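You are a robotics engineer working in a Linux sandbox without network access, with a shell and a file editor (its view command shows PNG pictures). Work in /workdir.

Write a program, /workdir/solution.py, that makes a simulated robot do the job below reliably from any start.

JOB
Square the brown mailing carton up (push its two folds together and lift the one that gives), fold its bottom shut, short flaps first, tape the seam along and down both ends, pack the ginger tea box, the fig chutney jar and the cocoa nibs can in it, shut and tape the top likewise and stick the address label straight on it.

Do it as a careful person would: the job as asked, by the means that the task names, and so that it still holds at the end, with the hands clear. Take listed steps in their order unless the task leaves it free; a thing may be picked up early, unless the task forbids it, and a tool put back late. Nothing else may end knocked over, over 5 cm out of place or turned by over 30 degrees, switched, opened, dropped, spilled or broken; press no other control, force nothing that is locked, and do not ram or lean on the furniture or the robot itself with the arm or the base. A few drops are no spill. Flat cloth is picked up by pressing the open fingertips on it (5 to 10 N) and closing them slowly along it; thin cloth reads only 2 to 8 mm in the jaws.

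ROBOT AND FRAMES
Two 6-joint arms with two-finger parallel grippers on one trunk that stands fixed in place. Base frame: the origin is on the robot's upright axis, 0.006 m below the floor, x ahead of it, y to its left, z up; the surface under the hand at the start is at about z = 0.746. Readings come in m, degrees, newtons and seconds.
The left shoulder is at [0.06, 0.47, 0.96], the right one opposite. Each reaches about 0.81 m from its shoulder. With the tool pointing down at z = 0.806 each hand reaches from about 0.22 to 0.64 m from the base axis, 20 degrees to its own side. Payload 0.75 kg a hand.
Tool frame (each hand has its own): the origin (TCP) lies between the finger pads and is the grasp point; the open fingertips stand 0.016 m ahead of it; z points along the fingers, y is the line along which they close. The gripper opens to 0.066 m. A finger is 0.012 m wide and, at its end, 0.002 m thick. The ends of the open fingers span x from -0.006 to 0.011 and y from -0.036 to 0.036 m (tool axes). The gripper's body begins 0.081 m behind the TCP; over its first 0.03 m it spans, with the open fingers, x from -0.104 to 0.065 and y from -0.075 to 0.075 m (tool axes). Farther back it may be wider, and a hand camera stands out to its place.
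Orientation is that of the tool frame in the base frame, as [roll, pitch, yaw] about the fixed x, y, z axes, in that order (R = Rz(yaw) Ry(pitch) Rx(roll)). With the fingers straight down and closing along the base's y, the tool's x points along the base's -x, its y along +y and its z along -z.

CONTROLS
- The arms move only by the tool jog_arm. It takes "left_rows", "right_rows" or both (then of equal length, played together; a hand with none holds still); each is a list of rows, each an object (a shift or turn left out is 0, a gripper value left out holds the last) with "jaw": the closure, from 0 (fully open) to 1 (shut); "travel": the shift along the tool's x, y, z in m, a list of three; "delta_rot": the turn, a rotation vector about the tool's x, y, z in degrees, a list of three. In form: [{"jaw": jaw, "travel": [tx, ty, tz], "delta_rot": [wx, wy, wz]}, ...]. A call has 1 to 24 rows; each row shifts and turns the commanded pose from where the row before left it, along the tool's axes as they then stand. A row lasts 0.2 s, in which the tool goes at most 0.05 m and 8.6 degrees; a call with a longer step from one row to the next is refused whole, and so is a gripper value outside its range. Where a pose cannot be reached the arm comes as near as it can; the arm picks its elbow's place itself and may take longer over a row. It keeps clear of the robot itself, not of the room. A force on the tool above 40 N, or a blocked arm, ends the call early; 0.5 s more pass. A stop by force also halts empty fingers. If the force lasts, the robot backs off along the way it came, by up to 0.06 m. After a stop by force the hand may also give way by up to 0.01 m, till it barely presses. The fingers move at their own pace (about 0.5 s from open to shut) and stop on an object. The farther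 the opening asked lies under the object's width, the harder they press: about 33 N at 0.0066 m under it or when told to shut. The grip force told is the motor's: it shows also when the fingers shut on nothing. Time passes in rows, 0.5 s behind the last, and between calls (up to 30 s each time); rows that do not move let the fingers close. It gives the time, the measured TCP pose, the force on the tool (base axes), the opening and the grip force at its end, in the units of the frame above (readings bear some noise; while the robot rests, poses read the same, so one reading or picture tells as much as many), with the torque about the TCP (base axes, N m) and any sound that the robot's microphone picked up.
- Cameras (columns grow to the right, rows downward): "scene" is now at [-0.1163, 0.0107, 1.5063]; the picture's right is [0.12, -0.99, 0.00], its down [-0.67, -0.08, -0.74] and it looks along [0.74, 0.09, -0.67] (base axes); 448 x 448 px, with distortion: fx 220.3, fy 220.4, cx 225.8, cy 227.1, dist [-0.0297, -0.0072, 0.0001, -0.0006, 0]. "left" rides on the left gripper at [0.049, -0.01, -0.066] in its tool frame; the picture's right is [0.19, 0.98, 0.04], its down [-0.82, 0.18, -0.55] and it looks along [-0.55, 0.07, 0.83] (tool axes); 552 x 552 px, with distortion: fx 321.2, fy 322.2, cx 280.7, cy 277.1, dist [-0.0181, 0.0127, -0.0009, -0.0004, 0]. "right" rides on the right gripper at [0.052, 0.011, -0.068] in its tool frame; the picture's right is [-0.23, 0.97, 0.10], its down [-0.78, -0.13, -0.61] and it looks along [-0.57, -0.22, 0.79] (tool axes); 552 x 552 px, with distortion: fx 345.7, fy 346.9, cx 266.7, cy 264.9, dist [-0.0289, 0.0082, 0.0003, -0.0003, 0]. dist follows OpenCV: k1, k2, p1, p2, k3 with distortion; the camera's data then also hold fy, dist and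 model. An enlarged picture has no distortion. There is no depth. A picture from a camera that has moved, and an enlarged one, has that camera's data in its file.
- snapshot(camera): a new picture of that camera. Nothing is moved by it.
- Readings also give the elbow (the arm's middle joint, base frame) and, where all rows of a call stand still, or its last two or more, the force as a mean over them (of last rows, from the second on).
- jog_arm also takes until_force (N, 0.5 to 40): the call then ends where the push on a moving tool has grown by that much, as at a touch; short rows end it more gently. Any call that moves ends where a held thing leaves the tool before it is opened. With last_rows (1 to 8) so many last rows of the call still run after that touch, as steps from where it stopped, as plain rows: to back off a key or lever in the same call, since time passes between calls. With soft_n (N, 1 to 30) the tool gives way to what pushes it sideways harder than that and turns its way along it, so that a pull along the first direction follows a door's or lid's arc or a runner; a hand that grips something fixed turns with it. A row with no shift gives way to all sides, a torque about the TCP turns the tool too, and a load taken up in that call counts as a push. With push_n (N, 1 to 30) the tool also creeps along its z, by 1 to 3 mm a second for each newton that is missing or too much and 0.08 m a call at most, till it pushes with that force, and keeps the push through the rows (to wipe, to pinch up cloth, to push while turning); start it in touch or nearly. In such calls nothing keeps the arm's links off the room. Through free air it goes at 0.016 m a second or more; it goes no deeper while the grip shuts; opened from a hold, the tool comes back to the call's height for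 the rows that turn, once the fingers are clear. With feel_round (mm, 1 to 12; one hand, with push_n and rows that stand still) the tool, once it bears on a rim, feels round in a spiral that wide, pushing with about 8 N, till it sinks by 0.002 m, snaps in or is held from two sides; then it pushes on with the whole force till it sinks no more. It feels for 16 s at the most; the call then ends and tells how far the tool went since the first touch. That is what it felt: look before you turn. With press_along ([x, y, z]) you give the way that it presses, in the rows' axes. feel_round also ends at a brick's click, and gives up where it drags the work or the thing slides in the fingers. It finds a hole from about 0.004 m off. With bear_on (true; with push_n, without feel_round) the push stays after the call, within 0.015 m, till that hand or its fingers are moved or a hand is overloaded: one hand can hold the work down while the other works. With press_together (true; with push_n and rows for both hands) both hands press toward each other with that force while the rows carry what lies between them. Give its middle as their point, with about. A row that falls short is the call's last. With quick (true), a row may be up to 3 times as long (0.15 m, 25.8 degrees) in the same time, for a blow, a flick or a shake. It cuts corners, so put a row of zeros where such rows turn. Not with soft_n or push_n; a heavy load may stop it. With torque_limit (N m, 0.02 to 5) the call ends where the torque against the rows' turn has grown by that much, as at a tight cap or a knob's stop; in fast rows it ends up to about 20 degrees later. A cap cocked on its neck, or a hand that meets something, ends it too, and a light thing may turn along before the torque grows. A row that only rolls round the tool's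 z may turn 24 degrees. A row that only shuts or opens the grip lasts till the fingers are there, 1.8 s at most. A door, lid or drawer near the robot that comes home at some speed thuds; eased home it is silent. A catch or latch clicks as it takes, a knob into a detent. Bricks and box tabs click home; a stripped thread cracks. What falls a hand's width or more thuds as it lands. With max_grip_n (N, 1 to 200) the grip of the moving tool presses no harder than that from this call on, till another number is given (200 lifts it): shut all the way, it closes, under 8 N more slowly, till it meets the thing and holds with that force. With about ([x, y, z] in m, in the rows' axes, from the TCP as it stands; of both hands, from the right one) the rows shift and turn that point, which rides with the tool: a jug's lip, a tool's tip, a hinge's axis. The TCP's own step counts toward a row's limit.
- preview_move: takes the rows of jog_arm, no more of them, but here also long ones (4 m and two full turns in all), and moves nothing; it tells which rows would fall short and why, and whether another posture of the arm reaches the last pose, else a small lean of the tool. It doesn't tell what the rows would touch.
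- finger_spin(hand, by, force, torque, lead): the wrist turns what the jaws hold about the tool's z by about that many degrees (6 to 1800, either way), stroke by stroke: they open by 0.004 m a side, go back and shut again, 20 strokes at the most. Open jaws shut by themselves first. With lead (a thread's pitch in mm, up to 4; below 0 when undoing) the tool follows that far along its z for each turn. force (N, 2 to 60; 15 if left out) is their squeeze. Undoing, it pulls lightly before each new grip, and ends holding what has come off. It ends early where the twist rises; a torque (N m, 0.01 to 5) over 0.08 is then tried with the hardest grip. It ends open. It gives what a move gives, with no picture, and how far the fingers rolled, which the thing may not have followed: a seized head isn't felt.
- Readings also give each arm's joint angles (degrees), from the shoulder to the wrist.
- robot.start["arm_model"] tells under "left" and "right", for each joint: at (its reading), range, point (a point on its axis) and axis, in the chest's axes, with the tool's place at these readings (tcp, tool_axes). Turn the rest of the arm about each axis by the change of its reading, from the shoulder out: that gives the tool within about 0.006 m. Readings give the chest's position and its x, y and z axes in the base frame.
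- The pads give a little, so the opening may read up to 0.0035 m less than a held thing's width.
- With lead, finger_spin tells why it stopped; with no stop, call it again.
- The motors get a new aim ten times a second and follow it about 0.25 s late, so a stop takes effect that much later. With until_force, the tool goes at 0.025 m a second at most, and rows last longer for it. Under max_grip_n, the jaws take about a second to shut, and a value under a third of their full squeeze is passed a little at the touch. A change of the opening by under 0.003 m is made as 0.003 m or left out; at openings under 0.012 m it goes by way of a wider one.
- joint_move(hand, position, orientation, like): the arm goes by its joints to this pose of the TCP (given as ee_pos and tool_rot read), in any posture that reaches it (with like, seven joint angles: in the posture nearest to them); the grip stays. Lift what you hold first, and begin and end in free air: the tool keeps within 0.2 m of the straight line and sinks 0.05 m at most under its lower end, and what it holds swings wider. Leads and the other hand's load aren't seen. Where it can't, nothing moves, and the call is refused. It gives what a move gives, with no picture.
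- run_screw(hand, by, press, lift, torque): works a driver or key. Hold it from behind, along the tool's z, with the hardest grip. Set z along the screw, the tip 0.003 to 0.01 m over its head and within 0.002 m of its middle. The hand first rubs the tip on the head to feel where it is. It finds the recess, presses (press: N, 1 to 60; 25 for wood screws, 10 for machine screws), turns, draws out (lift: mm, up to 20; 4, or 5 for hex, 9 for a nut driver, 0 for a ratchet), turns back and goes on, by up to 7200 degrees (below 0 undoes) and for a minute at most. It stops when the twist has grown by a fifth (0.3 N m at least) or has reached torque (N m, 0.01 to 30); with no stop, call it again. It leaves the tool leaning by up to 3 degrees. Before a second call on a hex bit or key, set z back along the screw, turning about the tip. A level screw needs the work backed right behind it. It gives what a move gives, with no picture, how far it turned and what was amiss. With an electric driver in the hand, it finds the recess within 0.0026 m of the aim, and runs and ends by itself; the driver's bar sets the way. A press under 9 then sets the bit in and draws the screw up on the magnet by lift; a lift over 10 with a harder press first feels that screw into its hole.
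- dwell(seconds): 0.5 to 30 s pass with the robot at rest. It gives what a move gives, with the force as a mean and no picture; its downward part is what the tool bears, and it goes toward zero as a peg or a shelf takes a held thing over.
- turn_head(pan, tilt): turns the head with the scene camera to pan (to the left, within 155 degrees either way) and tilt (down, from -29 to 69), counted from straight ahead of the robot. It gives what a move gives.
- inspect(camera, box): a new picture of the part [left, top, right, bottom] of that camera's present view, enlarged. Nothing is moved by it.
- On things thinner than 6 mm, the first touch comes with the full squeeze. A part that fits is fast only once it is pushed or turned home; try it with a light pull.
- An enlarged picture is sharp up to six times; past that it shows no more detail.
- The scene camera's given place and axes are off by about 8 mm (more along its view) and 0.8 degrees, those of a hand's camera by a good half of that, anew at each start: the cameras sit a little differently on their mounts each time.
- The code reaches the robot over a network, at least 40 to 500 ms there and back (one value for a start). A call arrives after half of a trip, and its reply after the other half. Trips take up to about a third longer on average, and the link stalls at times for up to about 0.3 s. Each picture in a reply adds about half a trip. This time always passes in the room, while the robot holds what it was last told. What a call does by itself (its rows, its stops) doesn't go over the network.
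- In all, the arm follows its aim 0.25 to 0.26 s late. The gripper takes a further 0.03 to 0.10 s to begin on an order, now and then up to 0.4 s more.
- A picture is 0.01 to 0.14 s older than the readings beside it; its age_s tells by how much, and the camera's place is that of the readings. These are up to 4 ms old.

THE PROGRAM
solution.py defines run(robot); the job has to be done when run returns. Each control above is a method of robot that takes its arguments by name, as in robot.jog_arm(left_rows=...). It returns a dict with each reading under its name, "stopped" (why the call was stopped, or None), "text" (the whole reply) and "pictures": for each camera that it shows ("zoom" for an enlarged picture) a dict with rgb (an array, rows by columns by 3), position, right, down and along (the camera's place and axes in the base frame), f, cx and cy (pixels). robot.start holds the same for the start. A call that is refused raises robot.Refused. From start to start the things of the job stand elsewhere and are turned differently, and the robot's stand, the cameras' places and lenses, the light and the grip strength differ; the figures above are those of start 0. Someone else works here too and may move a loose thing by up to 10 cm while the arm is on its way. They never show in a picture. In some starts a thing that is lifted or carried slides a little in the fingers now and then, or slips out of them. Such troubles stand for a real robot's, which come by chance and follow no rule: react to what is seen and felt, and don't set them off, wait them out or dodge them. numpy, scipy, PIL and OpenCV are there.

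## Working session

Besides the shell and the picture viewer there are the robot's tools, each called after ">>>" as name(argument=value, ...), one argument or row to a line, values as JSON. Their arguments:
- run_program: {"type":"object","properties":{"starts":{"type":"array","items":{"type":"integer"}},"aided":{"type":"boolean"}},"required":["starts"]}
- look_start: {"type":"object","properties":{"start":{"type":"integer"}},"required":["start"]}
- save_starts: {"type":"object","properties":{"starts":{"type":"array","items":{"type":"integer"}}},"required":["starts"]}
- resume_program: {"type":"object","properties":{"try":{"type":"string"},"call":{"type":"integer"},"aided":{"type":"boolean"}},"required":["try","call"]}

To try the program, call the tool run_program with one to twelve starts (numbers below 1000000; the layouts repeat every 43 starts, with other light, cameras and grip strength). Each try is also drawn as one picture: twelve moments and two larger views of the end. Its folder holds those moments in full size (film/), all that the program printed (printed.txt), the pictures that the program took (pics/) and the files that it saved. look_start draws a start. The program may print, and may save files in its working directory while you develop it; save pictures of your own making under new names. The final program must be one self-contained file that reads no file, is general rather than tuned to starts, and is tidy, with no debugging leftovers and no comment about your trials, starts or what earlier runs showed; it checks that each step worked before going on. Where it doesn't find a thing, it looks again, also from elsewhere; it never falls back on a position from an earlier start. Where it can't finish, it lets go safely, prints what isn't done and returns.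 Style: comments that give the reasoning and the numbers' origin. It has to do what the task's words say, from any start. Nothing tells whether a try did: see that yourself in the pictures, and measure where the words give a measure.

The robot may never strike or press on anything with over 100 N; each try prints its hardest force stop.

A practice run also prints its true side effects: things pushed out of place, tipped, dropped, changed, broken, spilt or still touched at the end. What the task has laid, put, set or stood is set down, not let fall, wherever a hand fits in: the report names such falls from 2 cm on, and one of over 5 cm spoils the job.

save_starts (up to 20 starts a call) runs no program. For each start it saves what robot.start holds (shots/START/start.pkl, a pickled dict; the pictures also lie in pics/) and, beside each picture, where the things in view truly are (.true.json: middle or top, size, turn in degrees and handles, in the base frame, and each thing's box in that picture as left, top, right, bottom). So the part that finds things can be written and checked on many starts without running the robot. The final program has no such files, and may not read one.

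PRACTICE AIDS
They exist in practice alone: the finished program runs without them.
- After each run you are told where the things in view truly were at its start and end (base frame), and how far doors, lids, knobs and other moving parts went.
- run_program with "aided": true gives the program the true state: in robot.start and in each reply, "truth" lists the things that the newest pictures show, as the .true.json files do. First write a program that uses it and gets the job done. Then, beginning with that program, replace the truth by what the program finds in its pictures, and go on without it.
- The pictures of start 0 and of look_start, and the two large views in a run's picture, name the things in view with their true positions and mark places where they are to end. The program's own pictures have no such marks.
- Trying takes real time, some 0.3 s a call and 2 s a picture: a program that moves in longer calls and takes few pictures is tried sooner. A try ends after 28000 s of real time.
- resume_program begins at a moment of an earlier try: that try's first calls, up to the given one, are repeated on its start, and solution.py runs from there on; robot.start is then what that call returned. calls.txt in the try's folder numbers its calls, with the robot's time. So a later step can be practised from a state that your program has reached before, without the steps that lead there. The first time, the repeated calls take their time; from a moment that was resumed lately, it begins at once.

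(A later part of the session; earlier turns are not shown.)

```bash
cd /workdir && cat src/7_ways.py src/8_plan.py
```

```text
# ------------------------------------------------------------ the hands' poses for each step
# In the carton's frame unless said otherwise. A pair of poses or ways is [left, right].

OUTSIDE = END + CARD
SQUEEZE = 12    # the push on the flat carton's folds


def touching(point, R, part=TIP, push=ZERO):
    """The hand's pose with `part` of it at `point`."""
    return Pose(point - R @ part, R, np.asarray(push, float))


def above(pose, height):
    return pose.shifted(Z * height)


def raising(angle, force=0, gap=0, tilt=33):
    """Both hands at the carton's two folds, with its short walls raised to `angle`.

    The left fold has the long wall under it: there steep fingers are a stop, borne down on the
    table so that they cannot ride over it, and later lean back from the wall that comes up. The
    right fold, with the short wall under it, is the one that gives; it is pushed along that wall,
    whose end lies 5 to 9 mm high. With the heel on the table, `tilt` sets the toe to that height.
    """
    along, force = vec(cos(angle), 0, sin(angle)), force * ramp(angle, (20, 40, 65, 102, 120), (1, .75, .4, .35, 0))
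    left, right = ramp(angle, (45, 85), (25, 53)), ramp(angle, (40, 70), (tilt, 20))
    # Past 125 degrees the right hand only sinks, and the carton slides under it.
    crease = vec(END + WIDTH * max(0, cos(125) - cos(angle)), 0, .012 * sin(tilt) - WIDTH * sin(FLAT))
    fold = crease + (WIDTH + ramp(angle, (15, 45), (0, .0025)) + gap) * along
    return [touching((-END - gap, 0, .012 * sin(left)), tool(0, left), TOE, force * max(.3, cos(angle)) * (X - Z) - 2 * Z),
            touching(fold, tool(180, right), TOE, -force * along - Z * (2 + force / 3) * (angle <= FLAT))]


def opening():
    """The main poses of each hand in squaring up; the left one's last two take it away."""
    left, right = zip(raising(FLAT, gap=.01), *map(raising, (10, 45, 70, 102.5)))
    return [[above(left[0], .08), *left, left[-1].shifted((-.03, 0, .02)), left[-1].shifted((-.07, 0, .155))],
            [above(right[0], .08), *right, raising(134)[1]]]


def rolling(start, end, angle):
    """Each hand's ways to carry the carton between them, as in a lathe, and roll it by `angle`
    about the x axis of the frames `start` and `end`. The shut right fingertips are only a pivot;
    the open left ones turn it. Fingertips slide on the walls when over 15 degrees off square."""
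    def way(side, R, turning):
        def hand(axis, share, gap=0, load=0):
            return axis @ touching(side * (OUTSIDE + gap) * X, turn('x', turning * (share - .5)) @ R, TOE,
                                   (0 if gap else -side * CLASP, 0, load))

        return [hand(above(start, .09), 0, .03), hand(start, 0, .02), hand(start, 0),
                *[hand(axis, share, load=weight) for axis, share in zip(high[0].toward(high[1], shares), shares)],
                hand(end, 1), hand(end, 1, .02), hand(above(end, .09), 1, .03)]

    # The flaps' corners swing 0.147 m out from the carton's middle. Unless it is rolled, it slides.
    lift, weight = (.055, 1.5) if angle else (0, 0)
    high = [Pose((*axis.p[:2], max(start.p[2], end.p[2]) + lift), axis.R) for axis in (start, end)]
    shares = np.linspace(0, 1, 7)
    # Till it is taped, the left fingertips keep it square; for that they must not lie along its creases.
    middles = (0, 25, 45, -10) if angle < 0 else (0, -25, 25, -45, 45)
    return [[way(-1, turn('x', middle) @ tool(0, 80), angle) for middle in middles],
            [way(1, turn('x', middle) @ tool(180, 78), 0) for middle in (0, -30, 30)]]


# The push between the hands, and where the axis of each roll passes through the carton before and
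# after it: from lying onto its top flaps, from there onto its side again, and on onto its bottom.
CLASP = 8
HIGH_AXIS, FAR_AXIS = Pose((0, 0, SIDE + .028)), Pose((0, .026, TUBE))
STAND_UP, LAY_DOWN = (HIGH_AXIS, FAR_AXIS, -90), (FAR_AXIS, HIGH_AXIS, 90)
SET_UPRIGHT = Pose((0, .018, SIDE + .002)), Pose((0, 0, WALL / 2 + .021)), 90
ON_ITS_SIDE = Pose((0, -.025, 0))

# While folding, the left hand leans in from the left with its jaws one above the other, and the
# right one comes from above with its jaws along x; the bulky sides point away from the robot.
FOLDERS = [tool(yaw, tilt, -90) for yaw, tilt in ((0, 48), (0, 57), (-15, 55), (0, 40))]
WEDGE, BACKING_JAWS = tool(90, 0), .048


def on_flap(crease, inward, angle, radii, off):
    """A point `off` outside a flap that is folded by `angle`, and the flap's outward normal."""
    normal = Z * sin(angle) - inward * cos(angle)
    return crease + (Z * cos(angle) + inward * sin(angle)) * ramp(angle, (0, 45, 90), radii) + normal * off, normal


def short_flap(rim, side, R, angle, gap=0):
    """One fingertip of the open left (-1) or right (1) hand on the short flap of its side."""
    y, radii = (.02, (.05, .046, .04)) if side < 0 else (.038, (.06, .062, .066))
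    point, normal = on_flap((side * END, y, rim), -side * X, angle, radii, CARD + gap)
    return touching(point, R, TIP - Y * WIDE / 2, -normal * (0 if gap else 1.8))


def wedging(rim, depth, push=ZERO):
    """The open right hand with one fingertip at the edge of each folded short flap."""
    return touching((0, .038, rim - depth), WEDGE, push=push)


def long_flap(rim, side, R, angle, gap=0):
    """The shut left fingertips on the near (-1) or the far (1) long flap. They rub it towards its
    crease, which bears the carton down on the table instead of pushing it away."""
    point, normal = on_flap((-.055, side * SIDE, rim + CARD), -side * Y, angle,
                            (.068, .053, .048), CARD + gap + ramp(angle, (0, 25), (.006, 0)))
    corner = min(normal @ R @ vec(x, y, 0) for x in (-.006, .006) for y in (-.002, .002))
    return touching(point - normal * corner, R, push=-normal * (0 if gap else 4))


def backing(rim, angle, gap=0):
    """One right fingertip on the near flap. The other ends up 0.02 m lower, before the near wall,
    and backs that wall once the jaws have closed to BACKING_JAWS."""
    point, normal = on_flap((-.025, -SIDE, rim + CARD), Y, angle, [.052] * 3, CARD + .002 + gap)
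    return touching(point, turn('x', 20) @ tool(0, -12), TOE + Y * WIDE / 2, -normal * (0 if gap else 4))


def sweeping(flap, *which, start=-3, count=19):
    """From above, down behind a flap that stands at the angle `start`, and over with it."""
    behind = flap(*which, start, .014)
    return [above(behind, .04), behind, *[flap(*which, angle) for angle in np.linspace(start, 90, count)]]


def closing(flap, *which):
    """The same for a long flap that has been folded, and has sprung back by about half."""
    return sweeping(flap, *which, start=35, count=7)


def folding(rim):
    """In their main poses, the ways of the left hand and of the right one for the short flaps and
    the near one, and then of each for the far flap."""
    sweep = functools.partial(sweeping, count=3)
    return [[sweep(short_flap, rim, -1, R) + sweep(long_flap, rim, -1, R) for R in FOLDERS],
            [sweep(short_flap, rim, 1, WEDGE)],
            [sweep(long_flap, rim, 1, R) for R in FOLDERS], [closing(backing, rim)]]


def holding(point, R, part, start, force):
    """The way for a part of the left hand to come down on a point of the carton's top."""
    return [touching(point + off, R, part, -Z * push) for off, push in ((start, 0), (.012 * Z, 0), (ZERO, force))]


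def straddling(rim):
    """An open fingertip on each long flap, leaning away from the tape gun."""
    return [holding(vec(-.06, 0, rim + 2 * CARD), tool(*hand), HEEL, Z * .09, 12)
            for hand in ((0, 60), (-15, 60), (0, 48), (-25, 55), (15, 60))]


def cornering(rim):
    """On the far edge, beside the tape gun's path, and with a finger's back, as its tip would pierce
    the card. The nearer it is to the middle, the less the carton swivels about it."""
    return [holding(vec(x, SIDE, rim + 2 * CARD), tool(-26, tilt, -70), KNUCKLE, (-.015, 0, .04), 13)
            for tilt in (76, 72) for x in (-.055, -.065, -.075, -.085)]


def gun_grasp(lean):
    """The hand on the gun's handle, in the gun's frame, leaning back from the roll of tape.
    From a forward lean it walks back along the handle as it comes upright, by 0.5 mm a degree."""
    return Pose(HANDLE - X * .0005 * min(lean, 0), tool(0, lean))


# The hand leans back as far as the robot's body lets it. When lifted, the gun sags in the fingers
# till its handle meets the hand, at a lean of 36 degrees.
LEANS = 30, 15, 0, -10, -20
SAG = 36
SAGGED = gun_grasp(SAG).shifted((-.006, 0, -.004))
GUN_BALLS = np.array([(x, HANDLE[1], -.004, .022) for x in (-.14, -.11, -.08)] + [
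    (*ROLL + .025 * heading(angle), .034) for angle in range(0, 360, 60)] + [(.11, -.03, 0, .03), (*ROLLER, .028)])


def gun_ways(grasp=SAGGED):
    """In its frame, ways down to where the gun lies. It turns about its nose there, by as much as it sags."""
    def hand(lean, share):
        lifted = max(lean, 0)
        gun = nose @ Pose(R=turn('y', share * (SAG - lifted))) @ nose.inverse()
        held = gun_grasp(lean + share * (lifted - lean))
        return Pose(gun @ held.p, held.R) @ SAGGED.inverse() @ grasp

    nose = Pose((ROLLER[0], 0, -GUN_HALF))
    return [[above(hand(lean, 1), .06), *[hand(lean, share) for share in np.linspace(1, 0, 4)]] for lean in LEANS]


def laying(place, grasp):
    """Ways to lay the gun down, short by what the hand sinks under its push: fingertips that open on the table jam."""
    return [above(place, max(.005, .009 - GUN_HALF - (way[-1] @ TIP)[2])) @ way for way in gun_ways(grasp)]


def carried(balls, grasp):
    return np.column_stack([grasp.inverse() @ balls[:, :3], balls[:, 3]])


def taping(frame, rim, grasp, slope=37):
    """The gun's runs on a carton at `frame`, by name. Each entry gives the roller's x and height over the
    top, the handle's slope (90 is upright, less leans ahead and stretches the arm) and the push along x and z."""
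    wall, top = OUTSIDE + ROLLER_RADIUS - .001, ROLLER_RADIUS - .003
    seam = [(x, top, ramp(x, (-.1, .03, .1), (58, 76, 80)), -1.8, -3.5) for x in np.linspace(.072, -.108, 6)]
    # The roller may trail by 20 mm, as arm and fingers give. So it goes well past each edge before
    # it turns, or it would be jammed against the face that it is leaving.
    runs = {'near': [(wall + .04, .03, 74, 0, 0), (wall + .025, -.058, 82, 0, 0)],
            # At a slope under 78 the gun's frame would bear on the top edge instead.
            'right end': [(wall, -.058, 82, -2.6, 0), (wall, -.034, 82, -2.6, 0)],
            'right edge': [(wall, -.002, 82, -2.6, 2), (wall, top + .009, 80, -1.8, 1.5),
                           (END - .005, top, 80, -1.8, -2), seam[0]],
            'right seam': seam[1:2], 'left seam': seam[2:],
            'left edge': [(x, top, 56, -1.8, -3.5) for x in (-.114, -.12, -.127, -.135)],
            # From a slope of 41 on, the blade keeps the roller off the card. The arm is at its
            # longest here, so it begins at `slope` and flattens as the wrist comes down.
            'left end': [(-wall, -.011 - .019 * k, max(34, slope - 2 * k), 2.5, 0) for k in range(3)],
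            'cut': [(-wall, -.05, 64, 3, 0)],
            'away': [(-wall - .04, -.05, 60, 0, 0), (-wall - .04, .05, 70, 0, 0), (.1, .05, 76, 0, 0)]}

    def hand(x, z, angle, along, up):
        # The push along the seam twists the gun in the jaws, which takes the roller off the seam.
        y = ramp(along, (-2.6, -1.8, 0, 2.5), (-.007, -.009, 0, .017))
        return touching((x, y, rim + 2 * CARD + z), turn('y', angle) @ turn('x', 90) @ grasp.R,
                        grasp.inverse() @ ROLLER, (along, 0, up))

    return {name: frame @ [hand(*entry) for entry in run] for name, run in runs.items()}


def joined(runs):
    return sum(runs.values(), [])


def shoving(distance):
    """In the feeder's frame: ways for both open fingertips to slide it along its x. They push low,
    so that it does not tip, and a little upwards, so that they do not wedge it on the table."""
    ahead = np.sign(distance)
    return [[touching((ahead * (way - .059), 0, z), tool(90 - 90 * ahead, tilt), TOE, push * vec(ahead, 0, .7))
             for way, z, push in ((-.025, .13, 0), (-.015, .03, 0), (0, .03, 0), (0, .03, 12), (abs(distance), .03, 12),
                                  (abs(distance) - .015, .03, 0), (abs(distance) - .025, .13, 0))] for tilt in (45, 30, 15)]


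# How far the fingertips reach over the label's edge, and how wide they open for that.
LABEL_GRIP, LABEL_JAWS = .014, .03
LABEL_BALLS = np.array([(0, 0, .055, .04), (0, 0, .09, .04)])
# As on the leaflet: lengthwise on the top, towards one long side.
LABEL_PLACE = Pose((0, -.02, UPRIGHT + 2 * CARD))
# How the hand may hold it: the jaws one above the other, and the fingers along it or at an angle.
PINCHES = [turn('x', angle) @ turn('z', spin) for angle in (0, 15, -15, 30, 40) for spin in (-90, 90)]


def peeling(pinch):
    """In the feeder's frame: ways to the label's free edge, and away with it."""
    return [[touching((0, LABEL_EDGE + y, FEEDER_TOP + z), tool(90, tilt) @ pinch) for y, z in (
        (-.025, .05), (-.012, .004), (LABEL_GRIP, 0), (-.01, .015), (-.03, .04), (-.04, .1))] for tilt in (70, 60)]


def labelling(pinch):
    """The label droops so that its free end hangs 0.055 m under the fingertips and 0.083 m ahead.
    That end is put down first; then the hand sinks in an arc about it."""
    return LABEL_PLACE @ [touching((LABEL_LENGTH / 2 - back, 0, z), tool(0, tilt) @ pinch) for back, z, tilt in (
        (.083, .11, 70), (.083, .055, 70), (.094, .03, 67), (.099, .007, 64), (.135, .025, 64), (.17, .08, 64))]


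def dabbing(x, height=0):
    """Both right fingertips on the label, side by side across it."""
    return LABEL_PLACE @ touching((x, 0, height), tool(180, 15), TOE, ZERO if height else -6 * Z)


# Where each article stands in the carton, the hand's tilt, and how far off the middle and how deep
# under the top it grips. The hand is as wide as the carton, so it enters slantwise; this keeps it
# 5 mm or more from the flaps and the goods. The lowest article is where the right flap dips in.
# The jar is held by its lid, as fingertips slip off its sloping shoulder.
PACKING = {'ginger tea box': SimpleNamespace(x=.031, y=.021, yaw=77, tilt=26, along=.012, depth=.012),
           'cocoa nibs can': SimpleNamespace(x=-.044, y=.023, yaw=127, tilt=19, along=0, depth=.012),
           'fig chutney jar': SimpleNamespace(x=-.029, y=-.041, yaw=-102, tilt=22, along=0, depth=.002)}


def goods_grasps(thing, tilt, along=0):
    """In the article's frame: the jaws across its width. Close by something tall the hand may
    also have to lean sideways; the jaws then tip the box into line."""
    grasps = [Pose(Z * (thing.seen.height - PACKING[thing.name].depth) + heading(yaw) * along, tool(yaw, tilt))
              for yaw in range(0, 360, 180 if thing.turned else 30)]
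    return grasps + [touching(grasp @ TIP, turn('x', lean) @ grasp.R)
                     for lean in (10, -10) for grasp in grasps if thing.turned]


def as_held(thing, grasp):
    """The grasp once the article is lifted, with its frame turned so that the hand points along x."""
    if thing.upright:       # its two ends differ
        return grasp
    if thing.turned:
        grasp = touching(grasp @ TIP, turn('x', -atan2(grasp.R[1, 2], -grasp.R[2, 2])) @ grasp.R)
    return Pose(R=turn('z', atan2(grasp.R[0, 1], grasp.R[1, 1]))) @ grasp


def packing_grasps(thing):
    return goods_grasps(thing, PACKING[thing.name].tilt, PACKING[thing.name].along)


def toppled_grasps(thing, tilt, yaws=(0, 180)):
    return [Pose(Z * thing.seen.width / 2, tool(yaw, tilt)) for yaw in yaws]


def descents(grasps):
    """Ways down to the grasps, slanting where the hand leans far. At first the hand nods about
    its wrist, for its camera to see the whole article."""
    def way(grasp):
        back = grasp @ Pose(-.05 * Z)
        near = above(grasp, .06) if grasp.R[2, 2] < -cos(35) else above(back, .025)
        return [above(back @ Pose(-HAND * Z, turn('y', 8)) @ Pose(HAND * Z), .06), near, *near.toward(grasp, (.5, 1))]

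    return [*map(way, grasps)]


def packing(name, grasp):
    """Past the flaps' edges in the middle of the opening, and then aside and down to its place."""
    place = PACKING[name]
    return [standing((place.x * share, place.y * share, z), place.yaw) @ grasp
            for share, z in ((.3, .205), (.3, .16), (1, .115), (1, 2 * CARD))]
# -------------------------------------------------------------------- choosing where to work

def points_in(blocks):
    return np.vstack([pose @ lattice(*[np.linspace(-h, h, 2 + int(h / .017)) for h in half])
                      for pose, half in blocks])


def gap_to(blocks, balls):
    return (distance_to(blocks, balls[:, :3]) - balls[:, 3]).min(initial=1)


def swept_by(arm, path, *bulk):
    middles, radii = arm.balls(path, *bulk)
    return np.vstack([np.column_stack([posture, radii]) for posture in middles])


def in_way(thing, balls):
    return gap_to(thing.blocks(), balls) < .008


def apart(a, b):
    """How far two places are from each other; a turn counts like the way of the carton's end."""
    return norm(a.p - b.p) + END * np.radians(abs(wrapped(a.yaw - b.yaw)))


def best_spot(scene, spots, cost, foot, shapes, needs, enough):
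    """The spot for the carton with the most room and reach to spare, less its cost.

    Given in the spot's frame, the points `foot` have to be on the table and the blocks `shapes`
    have to be free; each of `needs` is an arm, the ways of which it has to manage one, its jaws'
    width and its load. Loose things in the way only count against a spot, as they can be moved.
    Gives the pose, its margin, and the balls that carton and arms take up near the table.
    """
    loose = {scene.gun: .006, **{good: .0015 for good in scene.goods}}
    fixed, body = scene.blocks(scene.carton, *loose), points_in(shapes)
    best = SimpleNamespace(score=-1, margin=-1)
    for spot in sorted(spots, key=cost):
        least, points = max(best.score + cost(spot), -.002), spot @ body
        if least >= enough:
            break
        margin = min(enough, scene.on_table(spot @ foot) + .01, distance_to(fixed, points).min() + .01,
                     distance_to(BODY, points[body[:, 2] > .02]).min(initial=1))
        balls = [np.column_stack([points, np.zeros(len(points))])]
        for arm, ways, width, load in needs:
            if margin > least:
                choice = arm.choose(spot @ ways, BODY + fixed, enough=enough, width=width, load=load)
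                margin = min(margin, choice.margin)
                balls.append(swept_by(arm, choice.path, width, load))
        if margin > least:
            balls = np.vstack(balls)
            balls = balls[balls[:, 2] - balls[:, 3] < scene.table + .11]
            score = margin - cost(spot) - sum(bother for thing, bother in loose.items() if in_way(thing, balls))
            if score > best.score:
                best = SimpleNamespace(pose=spot, score=score, margin=margin, balls=balls)
    if best.margin < -.002:
        raise Trouble('there is no spot with room enough to work on the carton')
    return best


def rolling_needs(arms, start, roll, end, part=slice(None)):
    return [(arm, [way[part] for way in ways], width, NOTHING)
            for arm, ways, width in zip(arms, rolling(start @ roll[0], end @ roll[1], roll[2]), (WIDE, 0))]


def working_spot(scene):
    """Where the standing carton is folded, taped, turned over, packed and labelled. The tape gun
    leaves the least choice: it needs the seam some 0.17 m to the left of the right shoulder."""
    left, right = arms = scene.rig.arms
    grasp, needs = SAGGED, []
    for rim in (BOTTOM_UP, UPRIGHT):
        needs += [(right, [joined(taping(Pose(), rim, grasp))], .022, carried(GUN_BALLS, grasp)),
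                  (left, cornering(rim), 0, NOTHING), (left, straddling(rim), WIDE, NOTHING)]
        needs += [(arm, ways, WIDE, NOTHING) for arm, ways in zip(arms * 2, folding(rim))]
    needs += rolling_needs(arms, Pose(), STAND_UP, Pose(), slice(-5, None))
    needs += rolling_needs(arms, Pose(), LAY_DOWN, ON_ITS_SIDE) + rolling_needs(arms, ON_ITS_SIDE, SET_UPRIGHT, Pose())
    needs += [(right, [packing(good.name, packing_grasps(good)[0])], WIDE, NOTHING) for good in scene.goods]
    needs += [(left, [labelling(PINCHES[0])], 0, NOTHING)]
    spots = [standing((x, y, scene.table), yaw) for x, y, yaw in
             lattice(np.arange(.305, .47, .015), np.arange(-.29, -.12, .0075), range(-88, -60, 4))]
    # The gun may be laid aside for a time, but in the end it needs its own place again.
    right_end = lattice((END,), (-SIDE, 0, SIDE), (.03,))
    spots = [spot for spot in spots if distance_to(scene.gun.blocks(), spot @ right_end).min() > .03]
    peels = [swept_by(left, left.choose([scene.feeder.pose @ way], BODY).path, 0, NOTHING)
             for pinch in PINCHES for way in peeling(pinch)]

    @functools.cache
    def crowding(spot):
        """By how much the carton would be in the way of the hand that takes the label."""
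        carton = [block(spot, (-END, -SIDE, 0), (END, SIDE, UPRIGHT + 2 * CARD))]
        return max(0, .006 - max(gap_to(carton, balls) for balls in peels))

    return best_spot(scene, spots, crowding, lattice((-END, END), (-SIDE, SIDE), (0,)),
                     [block(Pose(), (-END, -SIDE - .02, 0), (END, TUBE - .015, .18))], needs, AMPLE)


def dragging(xs, ys, angles=((90, 0), (180, 0), (0, 0), (0, 20))):
    """Ways to press on the flat carton, which is 0.008 m thick at its left fold and 0.012 m
    from its first crease on."""
    hands = [touching((x, y, ramp(x, (-.08, .04), (.008, .012))), tool(*hand), HEEL, -6 * Z)
             for y, x, hand in itertools.product(ys, xs, angles)]
    return [[above(pose, .09), pose] for pose in hands]


def sliding(here, goal):
    """The flat carton's way. It turns late, as it may start out close along something."""
    shares = vec(.1, .4, .7, .87, 1)
    return [Pose(along.p, turned.R) for along, turned in zip(here.toward(goal, shares), here.toward(goal, shares ** 3))]


def opening_spot(scene, bother):
    """Where the flat carton can be squared up, and then be taken between the hands: where it is,
    unless it can slide straight to a spot that is better by more than `bother`."""
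    here, flat, arms = scene.carton.pose, flat_room(None), scene.rig.arms
    fixed, body = scene.feeder.blocks() + scene.leaflet.blocks(), points_in(flat)

    def swept(spot):
        return np.vstack([pose @ body for pose in sliding(here, spot)])

    def cost(spot):
        # A tightly folded arm is so stiff that its hand jams on the table.
        span = norm(spot @ raising(FLAT)[1] @ (-HAND * Z) - arms[1].shoulder.p)
        return .4 * max(0, .28 - span) + (0 if spot is here else bother + .03 * apart(spot, here))

    least = min(.006, distance_to(fixed, here @ body).min() - .001)
    spots = [standing(here.p + (x, y, 0), yaw)
             for x, y, yaw in lattice(np.arange(-.12, .1, .01), np.arange(-.09, .22, .015), range(-104, -75, 7))]
    spots = [here] + [spot for spot in spots if distance_to(fixed, swept(spot)).min() > least]
    needs = [(arm, [way], WIDE, NOTHING) for arm, way in zip(arms, opening())]
    needs += rolling_needs(arms, Pose(X * .015), STAND_UP, Pose(), slice(4))
    best = best_spot(scene, spots, cost, lattice((-END, END + .05), (-WALL / 2, WALL / 2), (0,)),
                     flat + [block(Pose(), (-END - .06, -TUBE, .05), (END + WIDTH, TUBE, WIDTH))], needs, .013)
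    best.balls = np.vstack([best.balls, np.pad(swept(best.pose), ((0, 0), (0, 1)))])
    return best


def plan_work(scene):
    """The working spot, and where the feeder is to stand meanwhile: aside, if there is no room otherwise."""
    trial, home = copy.copy(scene), scene.feeder.pose
    trial.feeder = copy.deepcopy(scene.feeder)
    for place in [home, home @ Pose(X * -.085), home @ Pose(X * -.17)]:
        trial.feeder.seen.pose = place
        with contextlib.suppress(Trouble):
            if place is home or scene.on_table([place.p]) > .03:
                opening_spot(trial, .005)
                return SimpleNamespace(**vars(working_spot(trial)), feeder=place)
    raise Trouble('there is no room on the table to work on the carton')


def places_for(scene, good, keep_clear, work):
    """Free places for an article: outside the balls `keep_clear` and the way to the tape gun, and a finger's
    room from the other goods. Those come first from which the right hand can pack it into a carton at `work`."""
    right, others = scene.rig.right, scene.blocks(good)
    fetch = right.choose(scene.gun.pose @ gun_ways(), BODY, enough=.01, width=WIDE)
    keep_clear = np.vstack([keep_clear, swept_by(right, fetch.path, WIDE)])
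    goods = [part for other in scene.goods if other is not good for part in other.blocks()]
    carton = [block(work, (-END, -SIDE, 0), (END, SIDE, UPRIGHT + FLAP))]
    radius = norm(good.blocks()[0][1][:2]) if good.turned else good.seen.width / 2
    ranked = []
    for point in lattice(np.arange(.24, .66, .02), np.arange(-.6, .4, .02), (scene.table,)):
        column = point + np.outer((0, .03, .06), Z)
        place = standing(point, atan2(*(point - right.shoulder.p)[1::-1]))
        if (scene.on_table([point]) > .03 and distance_to(BODY + others, column).min() > radius + .02
                and distance_to(goods, column).min() > radius + .04 and gap_to(good.blocks(place), keep_clear) > .02):
            far = norm(point - right.shoulder.p)
            margin = -1 if far > .72 else right.choose(place @ descents(packing_grasps(good)), width=WIDE, load=NOTHING,
                                                       blocks=BODY + carton + scene.blocks(good, scene.carton)).margin
            ranked.append((.001 * far - np.clip(margin, .003, .015), place))
    ranked.sort(key=lambda entry: entry[0])
    return [place @ standing(ZERO, yaw) for _, place in ranked for yaw in range(0, 360, 180 if good.turned else 60)]


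def midway(places):
    """Those first that both hands reach best."""
    return sorted(places, key=lambda place: norm(place.p[:2] - (.34, 0)))


def place_for_gun(scene, keep_clear):
    """The nearest free place for the tape gun, outside the balls `keep_clear`."""
    gun, others = scene.gun, BODY + scene.blocks(scene.gun)
    body, foot = points_in(gun_room(None)), np.array([ROLL, ROLLER, HANDLE])
    places = [standing(gun.pose.p + (x, y, 0), gun.pose.yaw + yaw)
              for x, y, yaw in lattice(np.arange(-.2, .21, .025), np.arange(-.25, .11, .025), range(-180, 180, 20))]
    for place in sorted(places, key=lambda place: apart(place, gun.pose)):
        if (scene.on_table(place @ foot) > .005 and distance_to(others, place @ body).min() > .02
                and gap_to(gun.blocks(place), keep_clear) > .018
                and scene.rig.right.choose(place @ gun_ways(), others, width=WIDE).margin > .008):
            return place
    raise Trouble('there is no free place for the tape gun')
```

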